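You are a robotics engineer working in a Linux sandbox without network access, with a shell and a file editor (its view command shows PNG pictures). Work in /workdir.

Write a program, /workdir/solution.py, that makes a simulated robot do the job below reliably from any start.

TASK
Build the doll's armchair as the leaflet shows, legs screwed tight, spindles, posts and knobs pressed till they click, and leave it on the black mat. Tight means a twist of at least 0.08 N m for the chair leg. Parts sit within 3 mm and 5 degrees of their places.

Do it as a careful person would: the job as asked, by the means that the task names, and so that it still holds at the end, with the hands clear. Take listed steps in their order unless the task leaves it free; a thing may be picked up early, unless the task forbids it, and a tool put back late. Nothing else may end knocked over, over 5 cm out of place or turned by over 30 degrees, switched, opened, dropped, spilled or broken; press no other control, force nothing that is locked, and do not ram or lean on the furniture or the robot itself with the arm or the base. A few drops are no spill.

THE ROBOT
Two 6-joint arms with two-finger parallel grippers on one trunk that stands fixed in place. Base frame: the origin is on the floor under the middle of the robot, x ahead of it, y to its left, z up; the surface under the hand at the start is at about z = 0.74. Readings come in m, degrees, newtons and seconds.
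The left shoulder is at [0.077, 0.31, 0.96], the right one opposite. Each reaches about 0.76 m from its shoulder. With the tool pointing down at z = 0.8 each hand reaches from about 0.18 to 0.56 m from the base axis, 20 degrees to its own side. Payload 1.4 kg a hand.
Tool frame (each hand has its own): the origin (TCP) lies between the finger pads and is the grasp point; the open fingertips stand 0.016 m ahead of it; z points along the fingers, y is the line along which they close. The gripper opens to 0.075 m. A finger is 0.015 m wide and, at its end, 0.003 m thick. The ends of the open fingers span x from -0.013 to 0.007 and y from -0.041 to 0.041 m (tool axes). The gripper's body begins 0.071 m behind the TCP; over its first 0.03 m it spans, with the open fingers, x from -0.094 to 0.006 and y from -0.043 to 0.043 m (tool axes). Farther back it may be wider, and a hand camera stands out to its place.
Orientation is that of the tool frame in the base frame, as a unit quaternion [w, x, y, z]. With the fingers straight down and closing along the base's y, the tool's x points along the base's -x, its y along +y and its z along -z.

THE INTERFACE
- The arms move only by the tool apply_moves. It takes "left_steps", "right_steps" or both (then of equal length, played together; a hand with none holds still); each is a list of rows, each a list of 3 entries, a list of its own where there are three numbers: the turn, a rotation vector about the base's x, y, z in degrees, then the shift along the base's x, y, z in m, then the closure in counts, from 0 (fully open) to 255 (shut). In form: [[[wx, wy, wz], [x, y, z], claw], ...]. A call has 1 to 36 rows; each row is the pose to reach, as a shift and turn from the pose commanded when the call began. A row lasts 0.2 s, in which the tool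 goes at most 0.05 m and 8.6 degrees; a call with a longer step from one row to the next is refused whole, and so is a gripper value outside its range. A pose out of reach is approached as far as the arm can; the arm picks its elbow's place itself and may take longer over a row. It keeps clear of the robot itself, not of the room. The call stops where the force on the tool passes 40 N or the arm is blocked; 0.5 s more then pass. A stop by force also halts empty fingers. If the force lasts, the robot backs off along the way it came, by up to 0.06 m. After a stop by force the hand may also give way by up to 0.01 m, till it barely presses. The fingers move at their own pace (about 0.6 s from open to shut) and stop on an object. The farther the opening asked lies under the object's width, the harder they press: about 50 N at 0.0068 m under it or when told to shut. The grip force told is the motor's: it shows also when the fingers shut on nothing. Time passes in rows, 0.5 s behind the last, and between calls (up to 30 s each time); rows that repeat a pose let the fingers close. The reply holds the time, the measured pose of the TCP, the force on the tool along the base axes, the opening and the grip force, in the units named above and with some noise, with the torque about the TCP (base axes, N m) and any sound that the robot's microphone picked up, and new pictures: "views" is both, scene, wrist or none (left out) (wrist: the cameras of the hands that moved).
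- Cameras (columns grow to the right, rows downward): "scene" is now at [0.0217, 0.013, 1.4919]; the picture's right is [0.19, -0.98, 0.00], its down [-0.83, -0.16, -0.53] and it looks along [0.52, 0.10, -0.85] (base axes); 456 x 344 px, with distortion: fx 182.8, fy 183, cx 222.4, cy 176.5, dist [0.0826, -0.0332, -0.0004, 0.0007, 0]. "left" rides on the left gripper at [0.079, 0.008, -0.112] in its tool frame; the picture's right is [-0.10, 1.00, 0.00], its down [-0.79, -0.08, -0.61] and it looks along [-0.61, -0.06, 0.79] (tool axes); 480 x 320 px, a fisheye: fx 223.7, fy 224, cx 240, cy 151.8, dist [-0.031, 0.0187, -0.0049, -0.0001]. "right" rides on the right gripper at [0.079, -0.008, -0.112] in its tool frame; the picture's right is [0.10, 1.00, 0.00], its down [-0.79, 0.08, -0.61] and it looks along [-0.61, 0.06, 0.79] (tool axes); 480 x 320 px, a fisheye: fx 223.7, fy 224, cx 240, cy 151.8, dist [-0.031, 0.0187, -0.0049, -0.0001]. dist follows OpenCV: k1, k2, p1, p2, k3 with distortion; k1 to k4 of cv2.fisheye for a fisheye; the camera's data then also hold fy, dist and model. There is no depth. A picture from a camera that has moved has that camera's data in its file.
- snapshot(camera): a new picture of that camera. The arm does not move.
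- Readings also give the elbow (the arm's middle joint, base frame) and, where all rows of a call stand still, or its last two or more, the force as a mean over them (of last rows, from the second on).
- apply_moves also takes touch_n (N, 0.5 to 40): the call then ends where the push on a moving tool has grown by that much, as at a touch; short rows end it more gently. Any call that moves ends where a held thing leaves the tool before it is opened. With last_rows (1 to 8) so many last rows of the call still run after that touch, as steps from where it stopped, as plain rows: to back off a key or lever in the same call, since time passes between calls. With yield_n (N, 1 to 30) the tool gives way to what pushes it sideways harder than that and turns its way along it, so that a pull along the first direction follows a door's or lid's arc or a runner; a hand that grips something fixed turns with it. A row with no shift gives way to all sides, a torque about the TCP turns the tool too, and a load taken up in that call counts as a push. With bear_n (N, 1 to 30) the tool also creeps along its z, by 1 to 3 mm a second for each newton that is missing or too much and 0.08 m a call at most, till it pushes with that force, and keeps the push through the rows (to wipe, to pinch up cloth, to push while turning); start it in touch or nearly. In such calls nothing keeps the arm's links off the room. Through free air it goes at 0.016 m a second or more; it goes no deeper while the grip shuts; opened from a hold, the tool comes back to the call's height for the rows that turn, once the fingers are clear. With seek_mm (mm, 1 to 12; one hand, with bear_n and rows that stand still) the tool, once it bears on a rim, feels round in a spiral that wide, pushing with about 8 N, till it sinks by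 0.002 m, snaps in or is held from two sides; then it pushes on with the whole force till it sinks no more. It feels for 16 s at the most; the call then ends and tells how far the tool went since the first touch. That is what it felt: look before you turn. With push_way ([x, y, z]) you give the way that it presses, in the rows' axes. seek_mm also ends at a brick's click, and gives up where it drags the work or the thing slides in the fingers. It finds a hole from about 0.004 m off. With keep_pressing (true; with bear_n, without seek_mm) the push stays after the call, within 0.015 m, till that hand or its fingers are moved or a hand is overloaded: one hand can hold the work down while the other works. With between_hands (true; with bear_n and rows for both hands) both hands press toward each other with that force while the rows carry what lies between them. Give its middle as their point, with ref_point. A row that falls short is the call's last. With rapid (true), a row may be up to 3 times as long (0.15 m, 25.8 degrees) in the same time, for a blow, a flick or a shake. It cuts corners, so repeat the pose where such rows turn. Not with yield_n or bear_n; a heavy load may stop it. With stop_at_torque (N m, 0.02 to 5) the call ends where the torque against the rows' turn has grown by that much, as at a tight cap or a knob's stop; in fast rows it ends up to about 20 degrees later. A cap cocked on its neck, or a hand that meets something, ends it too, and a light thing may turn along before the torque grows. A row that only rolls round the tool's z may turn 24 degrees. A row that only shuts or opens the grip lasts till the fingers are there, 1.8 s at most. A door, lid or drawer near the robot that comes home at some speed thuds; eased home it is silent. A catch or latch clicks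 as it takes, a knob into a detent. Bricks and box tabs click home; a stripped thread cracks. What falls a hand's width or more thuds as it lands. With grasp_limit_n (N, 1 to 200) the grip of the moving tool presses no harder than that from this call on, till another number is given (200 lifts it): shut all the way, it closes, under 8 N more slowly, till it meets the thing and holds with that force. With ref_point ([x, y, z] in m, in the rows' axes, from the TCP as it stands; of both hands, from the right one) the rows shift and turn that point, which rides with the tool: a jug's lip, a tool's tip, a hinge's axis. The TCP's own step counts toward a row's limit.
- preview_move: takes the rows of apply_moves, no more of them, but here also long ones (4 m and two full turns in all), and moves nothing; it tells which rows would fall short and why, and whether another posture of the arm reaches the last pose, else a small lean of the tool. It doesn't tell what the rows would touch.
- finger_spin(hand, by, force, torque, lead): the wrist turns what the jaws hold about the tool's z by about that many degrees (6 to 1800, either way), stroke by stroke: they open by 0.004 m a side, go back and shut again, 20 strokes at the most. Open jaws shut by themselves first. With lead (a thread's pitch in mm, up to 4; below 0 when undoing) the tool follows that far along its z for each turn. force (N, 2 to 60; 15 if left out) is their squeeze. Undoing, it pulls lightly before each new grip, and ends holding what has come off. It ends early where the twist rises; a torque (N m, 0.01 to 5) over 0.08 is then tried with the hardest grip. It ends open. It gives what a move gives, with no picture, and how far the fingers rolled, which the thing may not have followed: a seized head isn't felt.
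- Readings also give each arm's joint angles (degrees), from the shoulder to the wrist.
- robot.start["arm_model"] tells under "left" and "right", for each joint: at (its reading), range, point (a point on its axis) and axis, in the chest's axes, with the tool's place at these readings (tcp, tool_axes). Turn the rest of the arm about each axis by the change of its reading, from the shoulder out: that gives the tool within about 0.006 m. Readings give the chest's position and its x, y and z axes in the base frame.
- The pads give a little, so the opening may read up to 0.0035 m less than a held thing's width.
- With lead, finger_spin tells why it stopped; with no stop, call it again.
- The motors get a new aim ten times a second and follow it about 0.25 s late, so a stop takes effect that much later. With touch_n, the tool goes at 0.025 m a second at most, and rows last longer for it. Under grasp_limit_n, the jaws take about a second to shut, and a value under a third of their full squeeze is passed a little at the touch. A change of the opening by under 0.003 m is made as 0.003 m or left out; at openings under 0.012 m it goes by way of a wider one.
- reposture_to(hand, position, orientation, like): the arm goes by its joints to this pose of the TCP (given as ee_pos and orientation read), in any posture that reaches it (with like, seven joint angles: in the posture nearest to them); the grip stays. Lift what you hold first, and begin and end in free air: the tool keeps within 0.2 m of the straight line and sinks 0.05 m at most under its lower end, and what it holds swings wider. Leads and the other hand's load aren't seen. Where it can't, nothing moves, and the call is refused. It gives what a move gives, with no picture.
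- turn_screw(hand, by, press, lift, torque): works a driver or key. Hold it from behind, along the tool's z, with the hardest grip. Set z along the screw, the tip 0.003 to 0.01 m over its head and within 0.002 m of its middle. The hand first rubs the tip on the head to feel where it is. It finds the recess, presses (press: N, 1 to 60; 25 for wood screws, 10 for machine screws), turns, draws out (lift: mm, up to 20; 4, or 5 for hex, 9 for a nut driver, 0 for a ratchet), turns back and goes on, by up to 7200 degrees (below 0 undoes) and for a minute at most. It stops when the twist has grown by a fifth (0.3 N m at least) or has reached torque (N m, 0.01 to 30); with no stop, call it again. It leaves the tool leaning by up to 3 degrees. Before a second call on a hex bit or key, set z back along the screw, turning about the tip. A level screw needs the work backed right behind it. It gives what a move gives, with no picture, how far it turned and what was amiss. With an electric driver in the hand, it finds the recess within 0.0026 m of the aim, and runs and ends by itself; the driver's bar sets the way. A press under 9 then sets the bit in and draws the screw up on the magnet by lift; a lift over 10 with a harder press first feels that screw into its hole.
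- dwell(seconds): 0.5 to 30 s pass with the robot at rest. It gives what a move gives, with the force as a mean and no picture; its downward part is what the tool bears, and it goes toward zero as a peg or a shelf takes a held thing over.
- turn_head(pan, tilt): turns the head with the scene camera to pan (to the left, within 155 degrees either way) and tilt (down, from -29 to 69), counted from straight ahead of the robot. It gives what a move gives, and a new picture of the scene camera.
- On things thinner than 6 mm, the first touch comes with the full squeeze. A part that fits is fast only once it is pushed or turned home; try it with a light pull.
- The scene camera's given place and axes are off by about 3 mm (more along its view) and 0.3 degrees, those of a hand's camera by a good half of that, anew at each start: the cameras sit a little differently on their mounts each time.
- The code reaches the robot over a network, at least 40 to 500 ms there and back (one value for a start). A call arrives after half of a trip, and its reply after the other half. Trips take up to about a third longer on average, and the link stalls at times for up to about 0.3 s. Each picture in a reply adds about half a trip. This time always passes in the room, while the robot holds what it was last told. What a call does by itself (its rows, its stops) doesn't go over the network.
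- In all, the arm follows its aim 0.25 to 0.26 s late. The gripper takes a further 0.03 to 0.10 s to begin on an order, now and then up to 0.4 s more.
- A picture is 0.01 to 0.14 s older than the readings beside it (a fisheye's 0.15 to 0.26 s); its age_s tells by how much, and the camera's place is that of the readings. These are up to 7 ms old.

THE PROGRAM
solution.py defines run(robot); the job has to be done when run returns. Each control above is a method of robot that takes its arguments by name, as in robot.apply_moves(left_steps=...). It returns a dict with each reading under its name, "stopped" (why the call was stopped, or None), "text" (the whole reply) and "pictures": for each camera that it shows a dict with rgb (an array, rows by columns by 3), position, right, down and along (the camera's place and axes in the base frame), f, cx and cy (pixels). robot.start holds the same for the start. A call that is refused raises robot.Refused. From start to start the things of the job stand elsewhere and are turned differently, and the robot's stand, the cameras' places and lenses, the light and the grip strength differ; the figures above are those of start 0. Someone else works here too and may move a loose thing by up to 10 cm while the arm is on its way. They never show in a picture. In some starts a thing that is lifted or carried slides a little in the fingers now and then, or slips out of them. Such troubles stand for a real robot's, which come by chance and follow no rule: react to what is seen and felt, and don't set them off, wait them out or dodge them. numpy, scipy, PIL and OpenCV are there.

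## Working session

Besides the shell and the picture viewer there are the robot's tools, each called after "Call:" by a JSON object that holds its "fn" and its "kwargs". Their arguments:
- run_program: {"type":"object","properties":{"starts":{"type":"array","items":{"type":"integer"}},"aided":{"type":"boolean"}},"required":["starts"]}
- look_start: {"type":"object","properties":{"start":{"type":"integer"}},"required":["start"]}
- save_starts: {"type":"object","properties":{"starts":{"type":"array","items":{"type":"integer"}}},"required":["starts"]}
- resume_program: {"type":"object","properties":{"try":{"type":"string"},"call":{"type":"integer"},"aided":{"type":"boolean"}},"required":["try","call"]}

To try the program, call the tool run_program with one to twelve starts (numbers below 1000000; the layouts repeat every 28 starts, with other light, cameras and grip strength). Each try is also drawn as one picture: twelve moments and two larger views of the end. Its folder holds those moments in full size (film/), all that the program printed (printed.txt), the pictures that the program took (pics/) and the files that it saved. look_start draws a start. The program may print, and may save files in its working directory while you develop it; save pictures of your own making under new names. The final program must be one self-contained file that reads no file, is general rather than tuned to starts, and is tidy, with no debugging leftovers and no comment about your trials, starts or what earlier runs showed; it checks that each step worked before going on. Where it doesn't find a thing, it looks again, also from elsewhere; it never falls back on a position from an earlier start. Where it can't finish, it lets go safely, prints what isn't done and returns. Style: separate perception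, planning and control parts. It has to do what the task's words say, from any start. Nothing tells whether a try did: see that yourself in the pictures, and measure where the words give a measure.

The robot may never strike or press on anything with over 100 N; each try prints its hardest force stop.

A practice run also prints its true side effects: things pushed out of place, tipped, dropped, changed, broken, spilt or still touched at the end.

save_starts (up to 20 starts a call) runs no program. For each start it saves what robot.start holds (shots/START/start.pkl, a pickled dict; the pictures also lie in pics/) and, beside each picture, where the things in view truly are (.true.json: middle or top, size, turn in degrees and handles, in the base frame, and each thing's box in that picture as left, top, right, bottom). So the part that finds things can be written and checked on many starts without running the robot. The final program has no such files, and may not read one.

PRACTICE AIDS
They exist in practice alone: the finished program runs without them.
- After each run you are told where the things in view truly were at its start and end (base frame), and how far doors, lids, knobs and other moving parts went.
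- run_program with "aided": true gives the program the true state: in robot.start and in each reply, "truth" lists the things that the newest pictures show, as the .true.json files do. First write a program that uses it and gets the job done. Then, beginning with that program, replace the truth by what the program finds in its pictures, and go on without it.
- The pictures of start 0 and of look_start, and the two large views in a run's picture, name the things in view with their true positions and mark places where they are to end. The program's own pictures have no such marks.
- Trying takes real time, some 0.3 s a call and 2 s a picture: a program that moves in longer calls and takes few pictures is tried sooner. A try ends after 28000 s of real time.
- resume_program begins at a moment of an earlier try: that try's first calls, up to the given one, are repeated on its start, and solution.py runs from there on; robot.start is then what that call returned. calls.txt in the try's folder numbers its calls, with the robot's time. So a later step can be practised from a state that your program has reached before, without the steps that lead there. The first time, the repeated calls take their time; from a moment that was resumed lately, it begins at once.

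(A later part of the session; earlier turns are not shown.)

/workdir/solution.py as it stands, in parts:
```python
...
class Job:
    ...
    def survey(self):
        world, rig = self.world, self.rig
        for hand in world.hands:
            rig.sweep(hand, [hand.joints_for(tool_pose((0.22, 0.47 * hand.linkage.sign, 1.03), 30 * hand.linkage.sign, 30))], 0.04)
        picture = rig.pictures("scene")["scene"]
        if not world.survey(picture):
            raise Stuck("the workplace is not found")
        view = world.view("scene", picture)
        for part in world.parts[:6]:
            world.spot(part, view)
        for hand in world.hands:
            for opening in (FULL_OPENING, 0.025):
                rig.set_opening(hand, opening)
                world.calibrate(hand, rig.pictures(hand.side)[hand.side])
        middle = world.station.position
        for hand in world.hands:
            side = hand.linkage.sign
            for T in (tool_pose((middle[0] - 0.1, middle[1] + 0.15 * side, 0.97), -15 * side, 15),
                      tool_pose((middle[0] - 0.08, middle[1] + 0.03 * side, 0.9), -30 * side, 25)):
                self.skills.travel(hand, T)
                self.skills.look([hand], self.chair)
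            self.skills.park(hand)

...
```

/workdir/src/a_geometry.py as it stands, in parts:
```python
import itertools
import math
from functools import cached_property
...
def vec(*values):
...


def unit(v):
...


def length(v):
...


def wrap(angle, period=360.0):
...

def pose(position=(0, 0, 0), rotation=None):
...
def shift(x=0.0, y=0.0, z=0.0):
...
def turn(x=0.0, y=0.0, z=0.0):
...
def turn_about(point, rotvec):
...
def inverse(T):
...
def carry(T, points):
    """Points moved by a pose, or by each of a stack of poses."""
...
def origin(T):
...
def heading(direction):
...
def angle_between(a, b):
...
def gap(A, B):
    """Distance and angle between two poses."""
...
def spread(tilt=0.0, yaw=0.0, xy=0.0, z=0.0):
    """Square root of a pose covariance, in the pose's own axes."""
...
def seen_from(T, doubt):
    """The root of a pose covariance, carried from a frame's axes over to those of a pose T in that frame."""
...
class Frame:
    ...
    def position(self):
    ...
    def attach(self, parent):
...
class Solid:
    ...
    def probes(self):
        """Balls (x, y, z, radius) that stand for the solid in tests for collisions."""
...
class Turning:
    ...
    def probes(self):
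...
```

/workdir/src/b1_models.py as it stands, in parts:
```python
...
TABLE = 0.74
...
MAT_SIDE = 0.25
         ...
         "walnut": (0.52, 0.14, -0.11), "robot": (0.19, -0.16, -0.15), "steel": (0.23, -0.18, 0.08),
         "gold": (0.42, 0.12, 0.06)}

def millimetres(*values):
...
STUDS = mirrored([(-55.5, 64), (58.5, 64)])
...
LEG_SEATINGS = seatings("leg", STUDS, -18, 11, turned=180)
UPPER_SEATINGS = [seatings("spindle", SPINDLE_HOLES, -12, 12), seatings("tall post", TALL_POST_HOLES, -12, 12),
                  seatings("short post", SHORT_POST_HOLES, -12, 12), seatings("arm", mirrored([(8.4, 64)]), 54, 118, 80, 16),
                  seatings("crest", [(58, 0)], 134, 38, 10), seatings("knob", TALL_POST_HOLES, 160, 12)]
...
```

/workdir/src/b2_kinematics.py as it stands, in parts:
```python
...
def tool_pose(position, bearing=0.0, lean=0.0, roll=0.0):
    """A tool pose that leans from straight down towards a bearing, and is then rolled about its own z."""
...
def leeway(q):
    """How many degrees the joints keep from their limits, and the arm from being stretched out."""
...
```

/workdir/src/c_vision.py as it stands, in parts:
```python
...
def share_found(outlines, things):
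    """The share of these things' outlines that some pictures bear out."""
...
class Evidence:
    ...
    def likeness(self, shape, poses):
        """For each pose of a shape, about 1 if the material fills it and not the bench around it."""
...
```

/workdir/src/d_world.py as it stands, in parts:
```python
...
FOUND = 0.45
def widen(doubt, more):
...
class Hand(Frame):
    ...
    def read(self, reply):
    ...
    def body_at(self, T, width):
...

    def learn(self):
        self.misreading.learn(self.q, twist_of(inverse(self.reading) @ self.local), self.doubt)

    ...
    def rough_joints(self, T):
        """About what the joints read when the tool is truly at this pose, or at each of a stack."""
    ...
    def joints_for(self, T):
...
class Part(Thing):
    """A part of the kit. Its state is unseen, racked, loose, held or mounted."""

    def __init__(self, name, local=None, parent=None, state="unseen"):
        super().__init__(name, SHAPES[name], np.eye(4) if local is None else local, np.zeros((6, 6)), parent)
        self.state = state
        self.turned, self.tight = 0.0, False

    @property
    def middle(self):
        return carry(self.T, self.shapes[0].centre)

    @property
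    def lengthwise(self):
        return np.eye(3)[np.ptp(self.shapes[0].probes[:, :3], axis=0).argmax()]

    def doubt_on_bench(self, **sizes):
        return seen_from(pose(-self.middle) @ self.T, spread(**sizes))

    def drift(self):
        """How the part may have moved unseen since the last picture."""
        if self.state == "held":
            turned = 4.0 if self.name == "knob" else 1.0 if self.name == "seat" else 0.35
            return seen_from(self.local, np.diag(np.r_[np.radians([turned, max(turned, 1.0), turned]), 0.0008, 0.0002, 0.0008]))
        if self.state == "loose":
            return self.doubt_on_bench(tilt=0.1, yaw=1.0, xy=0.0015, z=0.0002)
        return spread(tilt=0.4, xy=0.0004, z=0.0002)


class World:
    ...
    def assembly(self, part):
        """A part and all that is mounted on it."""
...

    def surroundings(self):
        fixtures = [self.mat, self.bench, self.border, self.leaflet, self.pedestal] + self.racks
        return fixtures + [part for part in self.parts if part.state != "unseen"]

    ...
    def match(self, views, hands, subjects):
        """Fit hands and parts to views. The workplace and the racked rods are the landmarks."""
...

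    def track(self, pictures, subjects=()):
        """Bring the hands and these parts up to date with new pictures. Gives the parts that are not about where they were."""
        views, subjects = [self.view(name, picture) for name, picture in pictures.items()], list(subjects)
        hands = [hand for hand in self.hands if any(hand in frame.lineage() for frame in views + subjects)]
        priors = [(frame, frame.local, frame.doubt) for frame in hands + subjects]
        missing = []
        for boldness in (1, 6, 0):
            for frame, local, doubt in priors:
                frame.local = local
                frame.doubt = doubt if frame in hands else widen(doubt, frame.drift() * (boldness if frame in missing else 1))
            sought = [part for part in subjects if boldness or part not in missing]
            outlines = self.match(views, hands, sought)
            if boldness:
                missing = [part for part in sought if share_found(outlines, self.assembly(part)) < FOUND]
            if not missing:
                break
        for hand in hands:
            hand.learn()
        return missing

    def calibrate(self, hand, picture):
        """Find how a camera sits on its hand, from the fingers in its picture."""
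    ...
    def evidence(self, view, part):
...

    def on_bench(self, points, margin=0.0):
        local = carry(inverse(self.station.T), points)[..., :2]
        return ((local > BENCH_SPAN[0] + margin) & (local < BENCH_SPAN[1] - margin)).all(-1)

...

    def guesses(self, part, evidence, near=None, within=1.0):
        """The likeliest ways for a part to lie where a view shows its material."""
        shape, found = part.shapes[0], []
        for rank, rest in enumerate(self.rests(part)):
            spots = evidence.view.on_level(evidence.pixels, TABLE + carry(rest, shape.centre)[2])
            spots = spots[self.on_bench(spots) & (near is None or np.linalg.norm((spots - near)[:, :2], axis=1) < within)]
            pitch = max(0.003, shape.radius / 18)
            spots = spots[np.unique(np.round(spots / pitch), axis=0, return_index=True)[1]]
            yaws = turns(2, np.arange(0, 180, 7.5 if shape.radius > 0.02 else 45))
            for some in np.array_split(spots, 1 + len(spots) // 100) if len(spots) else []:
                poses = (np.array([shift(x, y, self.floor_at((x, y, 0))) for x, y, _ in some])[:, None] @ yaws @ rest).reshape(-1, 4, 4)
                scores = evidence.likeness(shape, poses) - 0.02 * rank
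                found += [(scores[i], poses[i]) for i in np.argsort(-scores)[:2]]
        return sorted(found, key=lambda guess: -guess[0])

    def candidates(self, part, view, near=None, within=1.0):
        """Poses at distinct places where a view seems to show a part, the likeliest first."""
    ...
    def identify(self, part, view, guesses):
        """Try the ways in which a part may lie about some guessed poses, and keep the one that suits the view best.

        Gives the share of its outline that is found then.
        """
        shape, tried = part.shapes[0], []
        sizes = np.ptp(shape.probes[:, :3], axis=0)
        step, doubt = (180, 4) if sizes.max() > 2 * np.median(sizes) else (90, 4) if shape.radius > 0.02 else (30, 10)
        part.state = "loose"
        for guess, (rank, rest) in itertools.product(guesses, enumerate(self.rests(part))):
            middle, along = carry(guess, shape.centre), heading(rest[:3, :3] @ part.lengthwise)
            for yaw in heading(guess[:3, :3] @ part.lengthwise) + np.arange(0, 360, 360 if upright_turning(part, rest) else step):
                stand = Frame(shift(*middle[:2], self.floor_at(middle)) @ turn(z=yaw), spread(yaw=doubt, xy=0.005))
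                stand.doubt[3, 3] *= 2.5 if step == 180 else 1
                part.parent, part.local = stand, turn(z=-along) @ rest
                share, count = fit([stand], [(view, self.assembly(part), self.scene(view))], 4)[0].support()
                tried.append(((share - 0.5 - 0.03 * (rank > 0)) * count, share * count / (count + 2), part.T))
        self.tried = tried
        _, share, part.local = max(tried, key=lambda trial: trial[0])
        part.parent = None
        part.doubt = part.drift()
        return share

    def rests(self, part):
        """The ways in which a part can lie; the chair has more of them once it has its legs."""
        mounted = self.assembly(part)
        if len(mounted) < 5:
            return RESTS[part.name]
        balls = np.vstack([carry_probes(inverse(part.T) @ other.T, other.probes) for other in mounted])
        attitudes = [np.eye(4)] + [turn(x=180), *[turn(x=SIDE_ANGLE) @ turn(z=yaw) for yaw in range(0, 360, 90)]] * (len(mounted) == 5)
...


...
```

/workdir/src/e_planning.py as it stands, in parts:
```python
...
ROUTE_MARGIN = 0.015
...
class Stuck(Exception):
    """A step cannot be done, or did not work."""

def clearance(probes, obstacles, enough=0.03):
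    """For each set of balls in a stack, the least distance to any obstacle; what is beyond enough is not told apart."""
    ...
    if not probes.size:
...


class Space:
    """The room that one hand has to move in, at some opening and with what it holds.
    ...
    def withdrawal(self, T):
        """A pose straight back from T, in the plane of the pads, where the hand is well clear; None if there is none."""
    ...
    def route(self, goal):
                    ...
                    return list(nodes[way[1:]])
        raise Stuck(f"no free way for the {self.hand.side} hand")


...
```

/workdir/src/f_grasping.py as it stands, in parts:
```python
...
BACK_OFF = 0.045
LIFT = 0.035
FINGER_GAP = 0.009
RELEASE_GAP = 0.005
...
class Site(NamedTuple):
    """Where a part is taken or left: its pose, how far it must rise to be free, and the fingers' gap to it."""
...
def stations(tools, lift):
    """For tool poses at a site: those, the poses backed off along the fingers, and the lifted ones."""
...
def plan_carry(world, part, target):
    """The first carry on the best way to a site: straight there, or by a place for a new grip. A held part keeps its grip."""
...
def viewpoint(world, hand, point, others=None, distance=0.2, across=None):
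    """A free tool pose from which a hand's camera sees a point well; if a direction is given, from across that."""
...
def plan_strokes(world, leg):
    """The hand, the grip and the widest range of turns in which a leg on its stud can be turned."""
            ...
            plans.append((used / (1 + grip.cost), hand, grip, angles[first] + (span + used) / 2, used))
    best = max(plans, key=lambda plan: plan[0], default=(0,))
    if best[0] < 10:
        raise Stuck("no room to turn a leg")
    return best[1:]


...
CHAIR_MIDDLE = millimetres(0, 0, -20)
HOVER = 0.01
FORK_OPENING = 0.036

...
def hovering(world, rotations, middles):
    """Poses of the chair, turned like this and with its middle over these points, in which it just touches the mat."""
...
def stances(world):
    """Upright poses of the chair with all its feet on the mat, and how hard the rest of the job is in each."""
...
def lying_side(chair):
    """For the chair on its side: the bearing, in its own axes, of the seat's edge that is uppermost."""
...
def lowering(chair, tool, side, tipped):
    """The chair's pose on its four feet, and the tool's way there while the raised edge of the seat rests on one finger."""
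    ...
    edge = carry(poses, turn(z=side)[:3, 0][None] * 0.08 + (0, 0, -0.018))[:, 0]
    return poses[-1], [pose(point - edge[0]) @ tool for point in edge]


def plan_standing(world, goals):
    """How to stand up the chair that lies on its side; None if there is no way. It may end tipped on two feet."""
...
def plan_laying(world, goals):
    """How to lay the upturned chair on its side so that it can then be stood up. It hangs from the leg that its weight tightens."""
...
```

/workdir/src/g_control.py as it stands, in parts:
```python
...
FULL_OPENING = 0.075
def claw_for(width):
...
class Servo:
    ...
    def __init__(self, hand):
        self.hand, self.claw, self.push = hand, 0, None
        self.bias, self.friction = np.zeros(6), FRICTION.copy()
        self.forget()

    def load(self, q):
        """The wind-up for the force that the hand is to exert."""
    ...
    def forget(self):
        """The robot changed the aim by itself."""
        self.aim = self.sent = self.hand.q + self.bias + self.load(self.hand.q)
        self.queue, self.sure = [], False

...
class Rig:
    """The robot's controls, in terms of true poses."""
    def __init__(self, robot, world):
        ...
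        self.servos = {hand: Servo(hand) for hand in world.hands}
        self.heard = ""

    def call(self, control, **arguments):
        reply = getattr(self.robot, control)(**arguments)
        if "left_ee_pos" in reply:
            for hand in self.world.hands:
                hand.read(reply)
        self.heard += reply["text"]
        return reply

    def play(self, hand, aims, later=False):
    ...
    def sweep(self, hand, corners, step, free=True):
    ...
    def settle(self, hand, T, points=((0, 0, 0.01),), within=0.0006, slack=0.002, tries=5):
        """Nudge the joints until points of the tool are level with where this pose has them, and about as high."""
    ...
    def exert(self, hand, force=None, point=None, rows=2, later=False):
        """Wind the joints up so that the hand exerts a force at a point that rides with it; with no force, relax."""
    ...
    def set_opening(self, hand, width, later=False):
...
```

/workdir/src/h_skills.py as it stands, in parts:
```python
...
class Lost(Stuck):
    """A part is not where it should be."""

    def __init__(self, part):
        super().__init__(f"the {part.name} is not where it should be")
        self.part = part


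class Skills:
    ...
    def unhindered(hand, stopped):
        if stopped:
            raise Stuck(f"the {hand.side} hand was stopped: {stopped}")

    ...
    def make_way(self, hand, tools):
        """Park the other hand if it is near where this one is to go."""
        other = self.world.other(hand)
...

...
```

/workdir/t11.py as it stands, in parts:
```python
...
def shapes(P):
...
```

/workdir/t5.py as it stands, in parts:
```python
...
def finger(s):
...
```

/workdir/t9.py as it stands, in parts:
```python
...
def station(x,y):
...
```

View /workdir/start0/pics/000_scene.png

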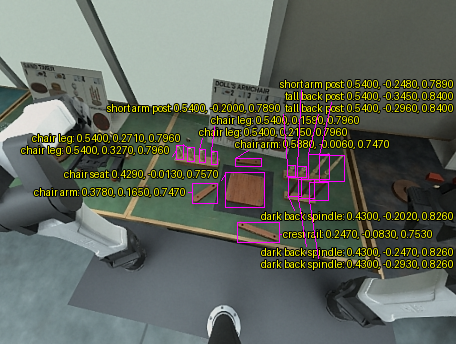

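```bash
cd /workdir && mkdir -p bak && cp -r src bak/src_1200 && python3 - <<'EOF'
import re
def sub(path, a, b, n=1):
    s=open(path).read(); assert s.count(a)>=1, (path,a); assert n!=1 or s.count(a)==1, (path,a,s.count(a)); open(path,'w').write(s.replace(a,b))
sub('src/b1_models.py','"gold": (0.42, 0.12, 0.06)','"gold": (0.33, -0.02, 0.2)')
w='src/d_world.py'
sub(w,'        self.tried = tried\n','')
sub(w,'''    def learn(self):
        self.misreading''','''    def sees(self, point):
        sight = carry(inverse(self.camera.T), point)
        return length(sight) < 0.35 and angle_between(sight, vec(0, 0, 1)) < 45

    def learn(self):
        self.misreading''')
sub(w,'''    """A part of the kit. Its state is unseen, racked, loose, held or mounted."""''','''    """A part of the kit. Its state is unseen, racked, loose, held or mounted; it is done once it is fast in its place."""''')
sub(w,'''        self.turned, self.tight = 0.0, False
''','''        self.turned, self.done, self.taken_from = 0.0, False, None
''')
sub(w,'''    def doubt_on_bench(self''','''    @property
    def pins(self):
        """The points at which the part meets the chair, in its own axes."""
        return vec([shape.centre for shape in self.shapes if isinstance(shape, Hole) and shape.normal[2] < 0] or [(0, 0, 0)])

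    def doubt_on_bench(self''')
sub(w,'''    def surroundings(self):''','''    def occupant(self, seating):
        """The part that is at a place on the chair, home or on its way there; None if there is none."""
        for part in self.parts:
            if part.name == seating.name and part.state in ("held", "mounted"):
                offset = carry(inverse(self.chair.T @ seating.pose), part.position)
                if length(offset[:2]) < 0.012 and offset[2] < seating.mouths[0] + 0.008:
                    return part
        return None

    def surroundings(self):''')
sub(w,'def track(self, pictures, subjects=()):','def track(self, pictures, subjects=(), least=FOUND):')
sub(w,'self.assembly(part)) < FOUND]','self.assembly(part)) < least]')
sub(w,'''    def on_bench(self, points''','''    def is_gone(self, part, view):
        """Whether a view shows bare bench where a loose part is believed to lie."""
        return self.evidence(view, part).likeness(part.shapes[0], part.T[None])[0] < -0.3

    def on_bench(self, points''')
sub(w,'''    def rests(self, part):''','''    def choose_pose(self, part, pictures, guesses, doubt):
        """Try guesses at a part's pose in its parent's axes, and keep the one that suits the pictures best. Gives the share found."""
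        views, tried = [self.view(name, picture) for name, picture in pictures.items()], []
        for part.local in guesses:
            part.doubt = seen_from(part.local, doubt)
            tried.append((share_found(self.match(views, [], [part]), [part]), part.local))
        share, part.local = max(tried, key=lambda trial: trial[0])
        part.doubt = part.drift()
        return share

    def rests(self, part):''')
g='src/g_control.py'
sub(g,'''        self.hand, self.claw, self.push = hand, 0, None
''','''        self.hand, self.claw = hand, 0
''')
sub(g,'''        self.aim = self.sent = self.hand.q + self.bias + self.load(self.hand.q)
        self.queue, self.sure = [], False''','''        self.aim = self.sent = self.hand.q + self.bias
        self.queue, self.push, self.sure = [], None, False''')
sub(g,'''        self.heard = ""
''','''        self.clicked = False
''')
sub(g,'''        reply = getattr(self.robot, control)(**arguments)
''','''        try:
            reply = getattr(self.robot, control)(**arguments)
        except self.robot.Refused as refusal:
            for servo in self.servos.values():
                servo.forget()
            raise Stuck(f"{control} was refused: {refusal}") from refusal
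''')
sub(g,'''        self.heard += reply["text"]
''','''        self.clicked |= "click" in reply["text"]
''')
f='src/f_grasping.py'
sub(f,'FORK_OPENING = 0.036','FORK_OPENING = 0.04')
sub(f,'''    return poses[-1], [pose(point - edge[0]) @ tool for point in edge]''','''    return poses[-1], [shift(z=tipped / 5000) @ pose(point - edge[0]) @ tool for point in edge[1:]]''')
sub(f,'''    best = max(plans, key=lambda plan: plan[0], default=(0,))
    if best[0] < 10:
        raise Stuck("no room to turn a leg")
    return best[1:]''','''    for _, hand, grip, first, span in sorted(plans, key=lambda plan: -plan[0]):
        angles = [angle for angle in np.arange(first, first - span - 1, -5)
                  if leeway(hand.joints_for(leg.T @ turn(z=angle) @ grip.pose)) > 3]
        runs = np.split(angles, np.flatnonzero(np.diff(angles) < -5) + 1)
        run = max(runs, key=len)
        if len(run) > max(4, span / 10):
            return hand, grip, run[0], run[0] - run[-1]
    raise Stuck("no room to turn a leg")''')
EOF
cat > src/h1_skills.py <<'EOF'


# ======================================================================================
# Control: looking, travelling, taking hold and setting down.
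# ======================================================================================

EMPTY_WIDTH = 0.003


class Lost(Stuck):
    """A part is not where it should be."""

    def __init__(self, part):
        super().__init__(f"the {part.name} is not where it should be")
        self.part = part


def parking(hand):
    return tool_pose((0.22, 0.47 * hand.linkage.sign, 1.03), 30 * hand.linkage.sign, 30)


class Skills:
    def __init__(self, rig):
        self.rig, self.world, self.chair = rig, rig.world, rig.world.chair

    def look(self, cameras, *parts, least=FOUND):
        for part in self.world.track(self.rig.pictures(*cameras), parts, least):
            raise Lost(part)

    def eyes(self, hand, point):
        """A hand's camera, and the other's if that sees the point."""
        return [eye.side for eye in self.world.hands if eye is hand or eye.sees(point)]

    @staticmethod
    def check(hand, stopped):
        if hand.held and hand.width < EMPTY_WIDTH:
            raise Lost(hand.held)
        if stopped:
            raise Stuck(f"the {hand.side} hand was stopped: {stopped}")

    def glide(self, hand, *poses, step=0.008, free=True):
        self.check(hand, self.rig.glide(hand, *poses, step=step, free=free))

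    def travel(self, hand, T):
        """Take a hand to a pose by a free way. If there is none, the other hand is parked first."""
        other = self.world.other(hand)
        try:
            self.check(hand, self.rig.travel(hand, T))
        except NoWay:
            if other.held:
                raise
            self.check(other, self.rig.travel(other, parking(other)))
            self.check(hand, self.rig.travel(hand, T))

    def park(self, hand):
        if gap(hand.T, parking(hand))[0] > 0.03:
            self.travel(hand, parking(hand))

    def make_way(self, hand, tools):
        """Park the other hand if it is near where this one is to go."""
        other = self.world.other(hand)
        space = Space(self.world, other)
        space.obstacles, space.floor = [thing for T in tools for thing in hand.body_at(T, FULL_OPENING)], []
        if space.clearance(other.q[None])[0] < 0.02:
            self.park(other)

    def post_watcher(self, hand, point, tools):
        """Bring the other hand's camera to where it sees a point from across this hand's line of sight, if there is such a place."""
        other = self.world.other(hand)
        bodies = [thing for T in tools for thing in hand.body_at(T, hand.width + 2 * RELEASE_GAP)]
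        T = viewpoint(self.world, other, point, bodies + hand.things, across=point - hand.camera.position)
        if T is not None:
            with contextlib.suppress(NoWay):
                self.travel(other, T)

    def take(self, hand, grip, part):
        """Bring the open fingers round a part, correcting the way by what the hand's camera sees, and shut them."""
        self.make_way(hand, stations(part.T @ grip.pose, LIFT))
        self.travel(hand, part.T @ grip.pose @ shift(z=-BACK_OFF - 0.01))
        self.rig.set_opening(hand, grip.width + 2 * FINGER_GAP)
        for distance in (BACK_OFF * 0.6, 0.0):
            self.look([hand.side], part)
            self.glide(hand, part.T @ grip.pose @ shift(z=-BACK_OFF * 0.6), part.T @ grip.pose @ shift(z=-distance))
        self.rig.settle(hand, part.T @ grip.pose, within=0.0015, slack=0.0015, tries=3)
        self.rig.set_opening(hand, 0.0)
        self.check_grip(hand, grip, part)
        part.taken_from = part.T
        part.attach(hand)
        part.local = shift(y=-carry(part.local, origin(grip.pose))[1]) @ part.local
        part.state, hand.held = "held", part
        part.doubt = 2 * part.drift()

    @staticmethod
    def check_grip(hand, grip, part):
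        if not -0.005 < hand.width - grip.width < 0.003:
            raise Lost(part)

    def take_as_planned(self, part, move):
        part.local = part.local @ inverse(part.T) @ move.source
        self.take(move.hand, move.grip, part)

    def pick_up(self, part, move):
        self.take_as_planned(part, move)
        self.glide(move.hand, shift(z=LIFT) @ move.hand.T, free=False)

    def release(self, part, gap, parent=None):
        """Open the fingers. The part stays where it is: on the bench, or on the chair."""
        hand = part.parent
        part.attach(parent)
        part.state, hand.held = "mounted" if parent else "loose", None
        part.doubt = 2 * part.drift()
        self.rig.set_opening(hand, hand.width + 2 * gap + 0.002)

    def withdraw(self, hand):
        T = Space(self.world, hand).withdrawal(hand.T)
        if T is not None:
            self.glide(hand, T, free=False)

    def leave(self, part, place, gap=FINGER_GAP):
        """Let go of a part that has landed, and take it to lie as it does at a place close by."""
        self.release(part, gap)
        part.local = shift(*(part.middle - carry(place, part.shapes[0].centre))[:2]) @ place

    def put_down(self, part, place):
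        hand = part.parent
        self.make_way(hand, stations(place @ inverse(part.local), LIFT))
        self.travel(hand, shift(z=LIFT) @ place @ inverse(part.local))
        self.world.track(self.rig.pictures(hand.side), [part])
        self.rig.settle(hand, shift(z=LIFT) @ place @ inverse(part.local), within=0.002, tries=3)
        self.glide(hand, shift(z=0.005) @ place @ inverse(part.local))
        self.glide(hand, shift(z=-0.001) @ place @ inverse(part.local), step=0.004, free=False)
        self.leave(part, place)
        self.withdraw(hand)
EOF
cat > src/h2_finding.py <<'EOF'


# ======================================================================================
# Control: searching for the workplace and for the parts.
# ======================================================================================

RECOGNISED = 0.66
HEAD_POSES = [(0, 55), (-15, 62), (15, 48)]
BENCH_SPOTS = vec([(x, y, 0.01) for x in (-0.14, 0.02, 0.18) for y in (-0.36, -0.12, 0.12, 0.36)])


class Finder(Skills):
    def scene_view(self):
        return self.world.view("scene", self.rig.pictures("scene")["scene"])

    def survey(self):
        """Find the workplace, how the cameras sit on the hands, and how far off the hands' readings are."""
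        world, rig = self.world, self.rig
        for hand in world.hands:
            rig.sweep(hand, [hand.joints_for(parking(hand))], 0.04)
        heads = iter(HEAD_POSES)
        while not world.survey(rig.pictures("scene")["scene"]):
            pan, tilt = next(heads, (None, None))
            if pan is None:
                raise Stuck("the workplace is not found")
            rig.call("turn_head", pan=pan, tilt=tilt)
        self.spot_chair()
        middle = world.station.position
        for hand in world.hands:
            for opening in (FULL_OPENING, 0.025):
                rig.set_opening(hand, opening)
                world.calibrate(hand, rig.pictures(hand.side)[hand.side])
            side = hand.linkage.sign
            for T in (tool_pose((middle[0] - 0.1, middle[1] + 0.15 * side, 0.97), -15 * side, 15),
                      tool_pose((middle[0] - 0.08, middle[1] + 0.03 * side, 0.9), -30 * side, 25)):
                self.travel(hand, T)
                self.look([hand.side])
            self.park(hand)

    def recognise(self, part, view, guesses, least=RECOGNISED):
        """Whether a view shows a part about one of these poses. If it does not, what was believed of the part stays."""
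        belief = part.state, part.parent, part.local, part.doubt
        if guesses and self.world.identify(part, view, guesses) > least:
            return True
        part.state, part.parent, part.local, part.doubt = belief
        return False

    def spot_chair(self):
        """Find roughly where the chair is, without moving a hand."""
        view = self.scene_view()
        return self.recognise(self.chair, view, self.world.candidates(self.chair, view)[:2], FOUND)

    def peer(self, point, distance, across=None):
        """Bring a free hand's camera to where it sees a point well. Gives that hand, or None."""
        for hand in sorted(self.world.hands, key=lambda hand: length(point - hand.linkage.foot)):
            T = None if hand.held else viewpoint(self.world, hand, point, distance=distance, across=across)
            if T is not None:
                with contextlib.suppress(NoWay):
                    self.travel(hand, T)
                    return hand
        return None

    def close_view(self, point, distance, across=None):
        hand = self.peer(point, distance, across)
        if hand is None:
            return None
        pictures = self.rig.pictures(hand.side)
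        self.world.track(pictures)
        return self.world.view(hand.side, pictures[hand.side])

    def inspect(self, part, guess):
        """Look closely at where a part seems to lie, until it is seen from its side. Tells whether it is there."""
        shape, seen = part.shapes[0], False
        for _ in range(3):
            point = carry(guess, shape.centre)
            view = self.close_view(point, 0.13 + shape.radius, guess[:3, :3] @ part.lengthwise)
            if view is None or not self.recognise(part, view, self.world.candidates(part, view, point, 0.04)[:1]):
                break
            guess, seen = part.T, True
            if abs(unit(point - view.position) @ guess[:3, :3] @ part.lengthwise) < 0.55:
                break
        return seen

    def views_of_bench(self, near):
        """Ever more views to search in: from the head, and then from the hands, beginning near a point."""
        for hand in self.world.hands:
            if not hand.held:
                self.park(hand)
        yield self.scene_view()
        spots = carry(self.world.station.T, BENCH_SPOTS)
        for point in [near, *sorted(spots, key=lambda spot: length(spot - near))]:
            yield self.close_view(point, 0.27)

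    def find(self, part, views=()):
        """Search the bench for a part: in the views given, and then in new ones."""
        near, tried = self.world.station.position if part.taken_from is None else part.middle, []
        for view in itertools.chain(views, self.views_of_bench(vec(*near[:2], TABLE + 0.01))):
            for guess in self.world.candidates(part, view)[:4] if view else []:
                point = carry(guess, part.shapes[0].centre)
                if sum(length(point - other) < 0.015 for other in tried) < 2:
                    tried.append(point)
                    if self.inspect(part, guess):
                        return
        raise Stuck(f"the {part.name} is not found")

    def find_loose_parts(self):
        """Find the parts that have not been seen, and those that have gone from where they lay."""
        for hand in self.world.hands:
            self.park(hand)
        view = self.scene_view()
        for part in sorted(self.world.parts, key=lambda part: -np.ptp(part.shapes[0].probes[:, :3], axis=0).prod()):
            if part is not self.chair and part.state == "loose" and self.world.is_gone(part, view):
                part.state = "unseen"
            if part.state == "unseen":
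                self.find(part, [view])

    def find_in_hand(self, part):
        """Find how a part has slid and swung between the fingers."""
        hand = part.parent
        self.post_watcher(hand, part.middle, [])
        guesses = [turn(y=angle) @ part.local for angle in (0, 15, -15, 30, -30, 50, -50, 75, -75)]
        doubt = np.diag(np.r_[np.radians([3, 6, 3]), 0.006, 0.0005, 0.006])
        self.world.choose_pose(part, self.rig.pictures(*self.eyes(hand, part.middle)), guesses, doubt)

    def is_in_place(self, part):
        """Whether a part that was missed in its rack or on the chair is there after all, seen from another side."""
        nearest = min(self.world.hands, key=lambda hand: length(hand.position - part.middle))
        hand = self.peer(part.middle, 0.2, part.middle - nearest.camera.position)
        parts = [part, self.chair] if part.state == "mounted" else [part]
        return hand is not None and part not in self.world.track(self.rig.pictures(hand.side), parts)

    def find_again(self, part):
        if part.state == "held":
            self.find_in_hand(part)
        elif part is self.chair:
            self.inspect(part, part.T) or self.find(part)
        elif part.state not in ("racked", "mounted") or not self.is_in_place(part):
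            part.attach(None)
            part.state, part.turned, part.done, part.taken_from = "unseen", 0.0, False, part.T
            self.find(part)
EOF
cat > src/h3_fitting.py <<'EOF'


# ======================================================================================
# Control: fitting parts, screwing legs and turning the chair over.
# ======================================================================================

DOWN = vec(0, 0, -1)
STROKE_OPENING = 0.040
THREAD_PITCH = 0.001
THREAD_LENGTH = 0.003
SURELY_FREE = 1020
CHAIR_WEIGHT = 3.3
CLICKING = ("spindle", "tall post", "short post", "knob")
PUSHES = (4, 8, 12, 17, 22, 27, 32)


class Fitter(Skills):
    def tool_for(self, part, home, height):
        """The pose of the tool with which a held part is so high above its home, which is given in the chair's axes."""
        return self.chair.T @ home @ shift(z=height) @ inverse(part.local)

    def height_of(self, part, home):
        return carry(inverse(self.chair.T @ home) @ part.T, part.pins)[:, 2].max()

    def home_of(self, part, seating):
        """The pose of a part when it is home. A turned part may keep the way that it faces."""
        facing = heading((inverse(self.chair.T @ seating.pose) @ part.T)[:3, 0])
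        return seating.pose @ turn(z=facing * isinstance(part.shapes[0], Turning))

    def watch(self, part):
        """Bring a held part and the chair up to date."""
        self.look(self.eyes(part.parent, part.position), part, self.chair)

    def present(self, part, move, seating):
        """Hold a part just above the place where it meets the chair, in sight of the other hand's camera."""
        hand, home, mouth = move.hand, inverse(self.chair.T) @ move.target.pose, seating.mouths[0]
        tools = [self.tool_for(part, home, height) for height in (mouth + 0.02, mouth / 2, 0)]
        self.make_way(hand, tools)
        self.travel(hand, tools[0])
        self.post_watcher(hand, origin(move.target.pose @ shift(z=seating.mouths[:2].mean())), tools)
        part.doubt = widen(part.doubt, 3 * part.drift())
        self.watch(part)
        self.glide(hand, self.tool_for(part, home, mouth + 0.02), self.tool_for(part, home, mouth + 0.005))

    def scrub(self, part, home, mouth):
        """Rub a part round in a widening spiral on the rim that it has landed on, pressing lightly."""
        hand, twist = part.parent, 1.2 * (len(part.pins) > 1)
        spiral = [turn(z=angle) @ shift(0.0006 + angle / 600000) @ turn(z=twist * math.sin(angle / 130) - angle)
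                  for angle in range(0, 1081, 45)]
        self.rig.exert(hand, 2.5 * DOWN, part.position, later=True)
        self.glide(hand, *[self.tool_for(part, home @ offset, mouth - 0.002) for offset in spiral],
                   self.tool_for(part, home, mouth - 0.005), step=0.002, free=False)
        self.rig.exert(hand, later=True)

    def engage(self, part, home, mouth):
        """Lower a part past a height at which it may catch. If it lands on the rim, scrub; if that fails, lift it and aim anew."""
        hand = part.parent
        for _ in range(5):
            if self.height_of(part, home) > mouth + 0.008:
                self.glide(hand, self.tool_for(part, home, mouth + 0.005), step=0.006, free=False)
            self.watch(part)
            if self.height_of(part, home) > mouth:
                self.rig.settle(hand, self.tool_for(part, home, mouth + 0.003), carry(part.local, part.pins), within=0.0007, tries=4)
            self.glide(hand, self.tool_for(part, home, mouth - 0.007), step=0.003, free=False)
            if self.height_of(part, home) > mouth - 0.003:
                self.scrub(part, home, mouth)
            if self.height_of(part, home) < mouth - 0.003:
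                return
            self.glide(hand, self.tool_for(part, home, mouth + 0.004), step=0.004, free=False)
            part.doubt = widen(part.doubt, 2 * part.drift())
        raise Stuck(f"the {part.name} does not find its place")

    def press(self, part, home):
        """Push harder and harder, until the part has clicked or, if it is one that does not click, is down."""
        hand = part.parent
        for force in PUSHES if part.name in CLICKING else PUSHES[:2]:
            if self.rig.clicked if part.name in CLICKING else self.height_of(part, home) < 0.0007:
                break
            if self.rig.exert(hand, force * DOWN, part.middle, rows=4):
                break
        part.done = self.rig.clicked and part.name in CLICKING
        self.check(hand, self.rig.exert(hand, rows=4))

    def insert(self, part, seating):
        """Take a held part down to its home from wherever it is on the way there, and let go of it."""
        hand, home = part.parent, self.home_of(part, seating)
        self.rig.clicked = False
        for mouth in seating.mouths:
            if self.height_of(part, home) > mouth - 0.003:
                self.engage(part, home, mouth)
        self.glide(hand, self.tool_for(part, home, 0.001 if part.name == "leg" else -0.001), step=0.004, free=False)
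        if part.name != "leg":
            self.press(part, home)
        if part.name in CLICKING and not part.done:
            part.doubt = widen(part.doubt, 3 * part.drift())
            self.watch(part)
            if self.height_of(part, home) > seating.mouths[0] - 0.003:
                raise Stuck(f"the {part.name} is not in its hole")
        self.release(part, FINGER_GAP if part.name == "leg" else RELEASE_GAP, self.chair)
        part.local = home
        self.withdraw(hand)
        if part.name != "leg" and not part.done:
            self.verify(part, home, hand)

    def verify(self, part, home, hand):
        """Make sure by sight that a part which has not clicked is home."""
        part.doubt = spread(tilt=2, yaw=1, xy=0.0007, z=0.003)
        self.look(self.eyes(hand, part.position), part, self.chair)
        distance, angle = gap(part.local, home)
        if part.name in CLICKING or distance > 0.002 or angle > 3:
            raise Stuck(f"the {part.name} is not home")
        part.local, part.done = home, True

    def screw(self, leg, seating):
        """Turn a leg stroke by stroke, until it is so tight that it drags the seat round while it is pressed down."""
        def follow_thread():
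            leg.local = seating.pose @ shift(z=max(THREAD_LENGTH - THREAD_PITCH * leg.turned / 360, 0))

        def tools(*angles):
            follow_thread()
            return [pose(leg.position, facing) @ turn(z=first - angle) @ grip.pose for angle in angles]

        def arc(start, end, free=False):
            self.glide(hand, *tools(*np.linspace(start, end, int(abs(end - start) / 10) + 2)[1:]), step=0.022, free=free)

        def drags_seat(angle):
            """Go on with a stroke in small steps. Gives the angle reached, and whether the seat has come along."""
            self.look([hand.side], self.chair)
            before = heading(self.chair.T[:3, 0])
            while angle < span - 6:
                step = min(14, span - angle)
                arc(angle, angle + step)
                angle, leg.turned = angle + step, leg.turned + step
                self.chair.doubt = widen(self.chair.doubt, seen_from(inverse(leg.local), spread(yaw=5)))
                self.look([hand.side], self.chair)
                if wrap(before - heading(self.chair.T[:3, 0])) > 4:
                    return angle, True
            return angle, False

        follow_thread()
        (hand, grip, first, span), facing = plan_strokes(self.world, leg), leg.T[:3, :3]
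        self.make_way(hand, tools(*np.linspace(0, span, 5)))
        self.travel(hand, tools(0)[0] @ shift(z=-BACK_OFF - 0.01))
        self.rig.set_opening(hand, STROKE_OPENING)
        self.look([hand.side], leg, self.chair)
        self.glide(hand, tools(0)[0] @ shift(z=-BACK_OFF / 2), *tools(0))
        while leg.turned < 2 * SURELY_FREE:
            self.look([hand.side], self.chair)
            self.rig.settle(hand, *tools(0), within=0.0012, tries=3)
            angle = min(span, max(SURELY_FREE - leg.turned, 0))
            leg.turned += angle
            self.rig.set_opening(hand, 0.0, later=True)
            self.rig.exert(hand, DOWN * (2 if angle == span else 5), leg.position, later=True)
            arc(0, angle)
            self.check_grip(hand, grip, leg)
            if angle < span:
                angle, leg.done = drags_seat(angle)
            self.rig.exert(hand, later=True)
            self.rig.set_opening(hand, STROKE_OPENING, later=not leg.done)
            if leg.done:
                return self.withdraw(hand)
            arc(angle, 0, free=True)
        raise Stuck("a leg does not get tight")

    def tumble(self, turnover, landing):
        """Take the chair, carry it along a path with its weight borne, and land it."""
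        hand, grip, path, _ = turnover

        def bear(*poses, step=0.012):
            tools = np.array(poses) @ inverse(self.chair.local)
            if leeway(hand.rough_joints(tools)).min() < 1:
                tools = np.array(poses) @ grip.pose
            self.glide(hand, *tools, step=step, free=False)

        self.make_way(hand, path[::3] @ grip.pose)
        self.take(hand, grip, self.chair)
        self.rig.exert(hand, -CHAIR_WEIGHT * DOWN, carry(self.chair.T, CHAIR_MIDDLE), rows=4, later=True)
        for poses in ([shift(z=HOVER) @ self.chair.T], path[1:4], path[4:7], [*path[7:-1], shift(z=HOVER) @ landing]):
            bear(*poses)
            self.chair.doubt = widen(self.chair.doubt, 2 * self.chair.drift())
            self.world.track(self.rig.pictures(hand.side, "scene"), [self.chair])
        bear(shift(z=-0.002) @ landing, step=0.004)
        self.rig.exert(hand, rows=3)

    def lay_down(self, turnover):
        """Lay the chair on its side. It lands first right under the leg that is held, so that nothing twists that leg loose."""
        hand, end = turnover.hand, turnover.path[-1]
        held, axis = origin(end @ turnover.grip.pose), end[:3, 2]
        self.tumble(turnover, turn_about(held, 1.5 * axis * np.sign(np.cross(axis, origin(end) - held)[2])) @ end)
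        self.leave(self.chair, end)
        self.withdraw(hand)
        self.chair.doubt = self.chair.doubt_on_bench(tilt=2, yaw=3, xy=0.004, z=0.001)
        self.look([hand.side, "scene"], self.chair)

    def stand_up(self, turnover):
        """Stand the chair on two feet, and let it down on the others with the lower finger."""
        hand, end, side = turnover.hand, turnover.path[-1], lying_side(self.chair)
        self.tumble(turnover, end)
        self.leave(self.chair, end, (FORK_OPENING - turnover.grip.width) / 2)
        self.chair.local, way = lowering(self.chair.T, hand.T, side, turnover.tipped)
        if turnover.tipped:
            self.glide(hand, *way, step=0.006, free=False)
        self.chair.doubt = self.chair.doubt_on_bench(tilt=0.3, yaw=3, xy=0.005, z=0.001)
        self.withdraw(hand)
        self.look([hand.side, "scene"], self.chair)
EOF
cat > src/i_job.py <<'EOF'


# ======================================================================================
# The job.
# ======================================================================================

ATTEMPTS = 6


class Job:
    def __init__(self, rig):
        self.rig, self.world, self.chair = rig, rig.world, rig.world.chair
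        self.finder, self.fitter = Finder(rig), Fitter(rig)

    def persist(self, step, *arguments):
        """Do a step. After any trouble, sort things out and go on with it."""
        trouble = None
        for _ in range(ATTEMPTS):
            try:
                if trouble:
                    self.recover(trouble)
                return step(*arguments)
            except (Stuck, np.linalg.LinAlgError) as error:
                print("Trouble:", error)
                trouble = error
        raise Stuck(str(trouble))

    def recover(self, trouble):
        """Get the empty hands clear, and find again what has gone astray."""
        lost = [trouble.part] if isinstance(trouble, Lost) else []
        for hand in self.world.hands:
            self.rig.exert(hand)
            if hand.held is self.chair or hand.held and hand.width < EMPTY_WIDTH:
                lost.append(hand.held)
                self.let_go(hand)
            elif not hand.held and self.rig.servos[hand].claw == claw_for(0):
                self.rig.set_opening(hand, max(hand.width + 2 * FINGER_GAP, 0.03))
        if self.chair in lost:
            self.finder.spot_chair()
        for hand in self.world.hands:
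            if not hand.held and Space(self.world, hand).clearance(hand.q[None])[0] < ROUTE_MARGIN:
                self.fitter.withdraw(hand)
        for part in self.world.parts:
            if part in lost or part.state == "unseen":
                self.finder.find_again(part)

    def let_go(self, hand):
        """Open a hand where what it holds cannot fall: on the chair, on the mat, or where it was taken from."""
        part = hand.held
        if any(part is self.world.occupant(seating) for seating in LEG_SEATINGS + sum(UPPER_SEATINGS, [])):
            self.fitter.release(part, RELEASE_GAP, self.chair)
        elif hand.width < EMPTY_WIDTH:
            self.fitter.release(part, 2 * FINGER_GAP)
        elif part is self.chair:
            landed = hovering(self.world, pose(rotation=part.T[:3, :3]), carry(part.T, CHAIR_MIDDLE))
            with contextlib.suppress(Stuck):
                self.fitter.glide(hand, landed @ inverse(part.local), step=0.004, free=False)
            self.fitter.release(part, 2 * FINGER_GAP)
        else:
            self.fitter.put_down(part, part.taken_from)

    def site(self, seating):
        return Site(self.chair.T @ seating.pose, seating.mouths[0] + 0.02, RELEASE_GAP)

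    def choose(self, name):
        """The part of a kind to take next."""
        spares = [part for part in self.world.parts if part.name == name and part.state != "mounted"]
        return min(spares, key=lambda part: (("held", "loose", "racked", "unseen").index(part.state),
                                             abs(part.position[1] - self.chair.position[1])))

    def bring(self, part, seating):
        """Get a part into a hand that can fit it, by way of the bench if that needs a new grip."""
        for _ in range(8):
            move = plan_carry(self.world, part, self.site(seating))
            if part.state != "held":
                self.fitter.pick_up(part, move)
            elif move.last:
                return move
            else:
                self.fitter.put_down(part, move.target.pose)
        raise Stuck(f"no good grip on the {part.name}")

    def mount(self, seating):
        """Fit a part to a place on the chair. If one is on its way there already, go on with that."""
        part = self.world.occupant(seating)
        if part is None:
            part = self.choose(seating.name)
            self.fitter.present(part, self.bring(part, seating), seating)
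        elif part.state == "mounted" and part.name != "leg" and not part.done:
            self.fitter.take_as_planned(part, plan_carry(self.world, part, self.site(seating)))
        if part.state == "held":
            self.fitter.insert(part, seating)
        if part.name == "leg" and not part.done:
            self.fitter.screw(part, seating)

    def open_places(self, seatings):
        return [seating for seating in seatings if not getattr(self.world.occupant(seating), "done", False)]

    def mount_all(self, seatings):
        """Fill some places of one kind, working towards the side that the parts come from."""
        while places := self.open_places(seatings):
            spares = [part for part in self.world.parts if part.name == places[0].name and not part.done]
            foot = self.world.hands[bool(np.mean([part.position[1] for part in spares]) < self.chair.position[1])].linkage.foot
            self.persist(self.mount, max(places, key=lambda seating: length(origin(self.chair.T @ seating.pose) - foot)))

    def turn_upright(self):
        for _ in range(4):
            if self.chair.T[2, 2] > 0.9:
                return
            goals = stances(self.world)
            if self.chair.T[2, 2] < -0.9:
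                self.fitter.lay_down(plan_laying(self.world, goals))
            elif turnover := plan_standing(self.world, goals):
                self.fitter.stand_up(turnover)
            else:
                break
        raise Stuck("the chair cannot be stood up")

    def get_ready(self):
        self.finder.survey()
        self.persist(self.finder.find_again, self.chair)
        self.persist(self.finder.find_loose_parts)

    def assemble(self):
        self.mount_all(LEG_SEATINGS)
        self.persist(self.finder.find_loose_parts)
        self.persist(self.turn_upright)
        for seatings in UPPER_SEATINGS:
            self.mount_all(seatings)

    def clear_away(self):
        """Let go of everything and park the hands."""
        for hand in self.world.hands:
            with contextlib.suppress(Stuck):
                self.rig.exert(hand)
                if hand.held:
                    self.let_go(hand)
            with contextlib.suppress(Stuck):
                if self.rig.servos[hand].claw == claw_for(0) and not hand.held:
                    self.rig.set_opening(hand, hand.width + 2 * FINGER_GAP)
                if Space(self.world, hand).clearance(hand.q[None])[0] < ROUTE_MARGIN:
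                    self.fitter.withdraw(hand)
                self.fitter.park(hand)

    def left_undone(self):
        undone = [f"{len(places)} x {places[0].name}" for seatings in [LEG_SEATINGS] + UPPER_SEATINGS
                  if (places := self.open_places(seatings))]
        return undone + ["standing the chair on the mat"] * (not self.world.stands_on_mat())


def run(robot):
    job = Job(Rig(robot, World(robot.start)))
    try:
        job.get_ready()
        job.assemble()
    except Stuck as trouble:
        print("Giving up:", trouble)
    finally:
        job.clear_away()
    undone = job.left_undone()
    print("Not done: " + ", ".join(undone) if undone else "The chair is built and stands on the mat.")
EOF
rm src/h_skills.py
python3 - <<'EOF'
def sub(path, a, b):
    s=open(path).read(); assert s.count(a)==1, (path,a,s.count(a)); open(path,'w').write(s.replace(a,b))
sub('/workdir/src/a_geometry.py','import itertools\n','import contextlib\nimport itertools\n')
e='/workdir/src/e_planning.py'
sub(e,'''def clearance(probes''','''class NoWay(Stuck):
    """No free way to a pose was found."""


def clearance(probes''')
sub(e,'raise Stuck(f"no free way','raise NoWay(f"no free way')
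sub('/workdir/src/d_world.py','''    def guesses(self, part''','''    def stands_on_mat(self):
        feet = carry(inverse(self.station.T) @ self.chair.T, millimetres([(x, y, -118) for x, y in STUDS]))
        return self.chair.T[2, 2] > 0.99 and np.abs(feet[:, :2]).max() < MAT_SIDE / 2 - 0.005

    def guesses(self, part''')
EOF
cat tools/libw.py tools/lib.py tools/mkworlds.py; ls; ls runs
```

```text
exec(open('/workdir/tools/libd.py').read())
def true_world(s):
    b,T=pickle.load(open(f'/workdir/worlds/{s}.pkl','rb')); w=loads(b); arms=iter(w.parts[1:3])
    for t in T['things']:
        c=t.get('centre')
        if t['name']=='chair seat': w.chair.local=shift(c[0],c[1],MAT_TOP)@turn(z=t['yaw']-90)@turn(x=180); w.chair.state='loose'
        if t['name']=='chair arm': p=next(arms); p.local=shift(c[0],c[1],TABLE)@turn(z=t['yaw']+90); p.state='loose'
        if t['name']=='crest rail': p=w.parts[3]; p.local=shift(c[0],c[1],TABLE)@turn(z=t['yaw']-90); p.state='loose'
    return w
def mount(w,seating):
    p=next(p for p in w.parts if p.name==seating.name and p.state!='mounted'); p.parent,p.local,p.state=w.chair,seating.pose,'mounted'; return p
import pickle,time,glob,sys,os,json
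for f in sorted(glob.glob('/workdir/src/*.py')): exec(compile(open(f).read(),f,'exec'))
exec(open('/workdir/tools/draw.py').read())
np.set_printoptions(precision=4, suppress=True, linewidth=200)
def hand_pose(r,h): return pose(r[h+'_ee_pos'],Rotation.from_quat(np.roll(r[h+'_orientation'],-1)).as_matrix())
def rectify(v,o,ex,ey,xr,yr,res=0.00025,grid=0.01,label=''):
    xs=np.arange(xr[0],xr[1],res); ys=np.arange(yr[1],yr[0],-res)
    P=vec(o)+xs[None,:,None]*vec(ex)+ys[:,None,None]*vec(ey)
    im=cv2.remap(v.rgb,v.project(P).astype(np.float32),None,cv2.INTER_CUBIC)
    im=np.ascontiguousarray((255*(np.clip(im[...,::-1],0,255)/255.)**0.7).astype(np.uint8)); ov=im.copy()
    for x in np.arange(math.ceil(xr[0]/grid),xr[1]/grid)*grid:
        u=int(round((x-xr[0])/res)); cv2.line(ov,(u,0),(u,len(ys)),(255,255,255)); cv2.putText(im,'%.0f'%(x*1e3),(u-8,10),0,0.33,(0,255,255))
    for y in np.arange(math.ceil(yr[0]/grid),yr[1]/grid)*grid:
        u=int(round((yr[1]-y)/res)); cv2.line(ov,(0,u),(len(xs),u),(255,255,255)); cv2.putText(im,'%.0f'%(y*1e3),(0,u+3),0,0.33,(0,255,255))
    cv2.putText(im,label,(30,25),0,0.45,(0,0,255))
    return cv2.addWeighted(im,0.8,ov,0.2,0)
def side(v,foot,zr,w=0.02,res=0.00025,label=''):
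    d=vec(foot)-v.position; ex=unit(vec(d[1],-d[0],0)); return rectify(v,foot,ex,(0,0,1),(-w,w),zr,res,0.01,label)
from scipy.spatial import cKDTree
def calibrate(P,free,build,iters=6,sig=2.0,verbose=True):
    """P: dict of params (mm). build(P)-> list of (frames,sighting); frames persist between builds."""
    P0=dict(P)
    for it in range(iters):
        H=np.eye(len(free))/sig**2; g=np.array([(P0[k]-P[k])/sig**2 for k in free]); tot=[]
        base=build(P)
        for frames,s in base:
            if frames:
                saved=[f.doubt for f in frames]; 
                for f in frames:
                    if not hasattr(f,'d0'): f.d0=f.doubt
                    f.doubt=f.d0*(1 if it==0 else 0.4)
                fit(frames,[s],3)
        outs=[Outline(*s,pitch=3) for _,s in base]
        cols=[[] for _ in base]
        for k in free:
            Q=dict(P); Q[k]+=0.01
            for n,(frames,s) in enumerate(build(Q)):
                o=outs[n]
                if not len(o.points): cols[n].append(np.zeros(0)); continue
                pts=np.vstack([carry(t.T,p) for t in s[1] for sh in t.shapes for p,_ in sh.outline(carry(inverse(t.T),s[0].position),3/s[0].focal[0])])
                d,j=cKDTree(pts).query(o.points)
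                cols[n].append(np.where(d<5e-5,((s[0].project(pts[j])-o.pixels)*o.normals).sum(1)/0.01,0))
        for n,(frames,s) in enumerate(base):
            o=outs[n]
            if not len(o.points): continue
            m,e=o.edges(4); sg=max(0.6,1.8-0.4*it); w=m*np.exp(-.5*(e/sg)**2); w/=w.sum(1,keepdims=True)+.15
            W=w.sum(1); r=(w*e).sum(1)/(W+1e-9); Jp=np.array(cols[n]).T; tot.append((W.sum(),(W*r*r).sum(),len(W)))
            if frames:
                Jf=np.hstack([b@f.d0 for b,f in zip(o.jacobian(frames),frames)]); A=Jf.T@(Jf*W[:,None])+np.eye(Jf.shape[1]); B=Jf.T@(Jp*W[:,None])
                H+=Jp.T@(Jp*W[:,None])-B.T@np.linalg.solve(A,B); g+=Jp.T@(W*r)-B.T@np.linalg.solve(A,Jf.T@(W*r))
            else: H+=Jp.T@(Jp*W[:,None]); g+=Jp.T@(W*r)
        d=np.linalg.solve(H,g)
        for k,x in zip(free,d): P[k]+=x
        t=np.sum(tot,0); print(it,'share %.3f rms %.3f'%(t[0]/t[2],(t[1]/t[0])**.5))
    sd=np.sqrt(np.diag(np.linalg.inv(H)))
    if verbose: print(', '.join('%s=%.2f(%.2f)'%(k,P[k],s) for k,s in zip(free,sd)))
    return outs
exec(open('/workdir/tools/libd.py').read())
import os; os.makedirs('worlds',exist_ok=True)
for s in range(28):
    st=pickle.load(open(f'shots/{s}/start.pkl','rb')); w=World(st); w.survey(st['pictures']['scene']); v=w.view('scene',st['pictures']['scene'])
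    T=json.load(open(glob.glob(f'shots/{s}/**/*scene.true.json',recursive=True)[0]))
    if s==0: print(json.dumps(T)[:700])
    pickle.dump((dumps(w),T),open(f'worlds/{s}.pkl','wb'))
__pycache__
bak
exp.py
exp1.py
old
pics
runs
shots
solution.py
src
start0
t1.py
t10.py
t11.py
t12.py
t13.py
t14.py
t15.py
t16.py
t17.py
t18.py
t19.py
t2.py
t20.py
t21.py
t3.py
t4.py
t5.py
t6.py
t7.py
t8.py
t9.py
tools
view
worlds
002_start1
004_start0
005_start0
006_start0
006_start14
006_start3
006_start9
007_start3
008_start3
009_start3
010_start3
011_start11
011_start17
011_start3
```

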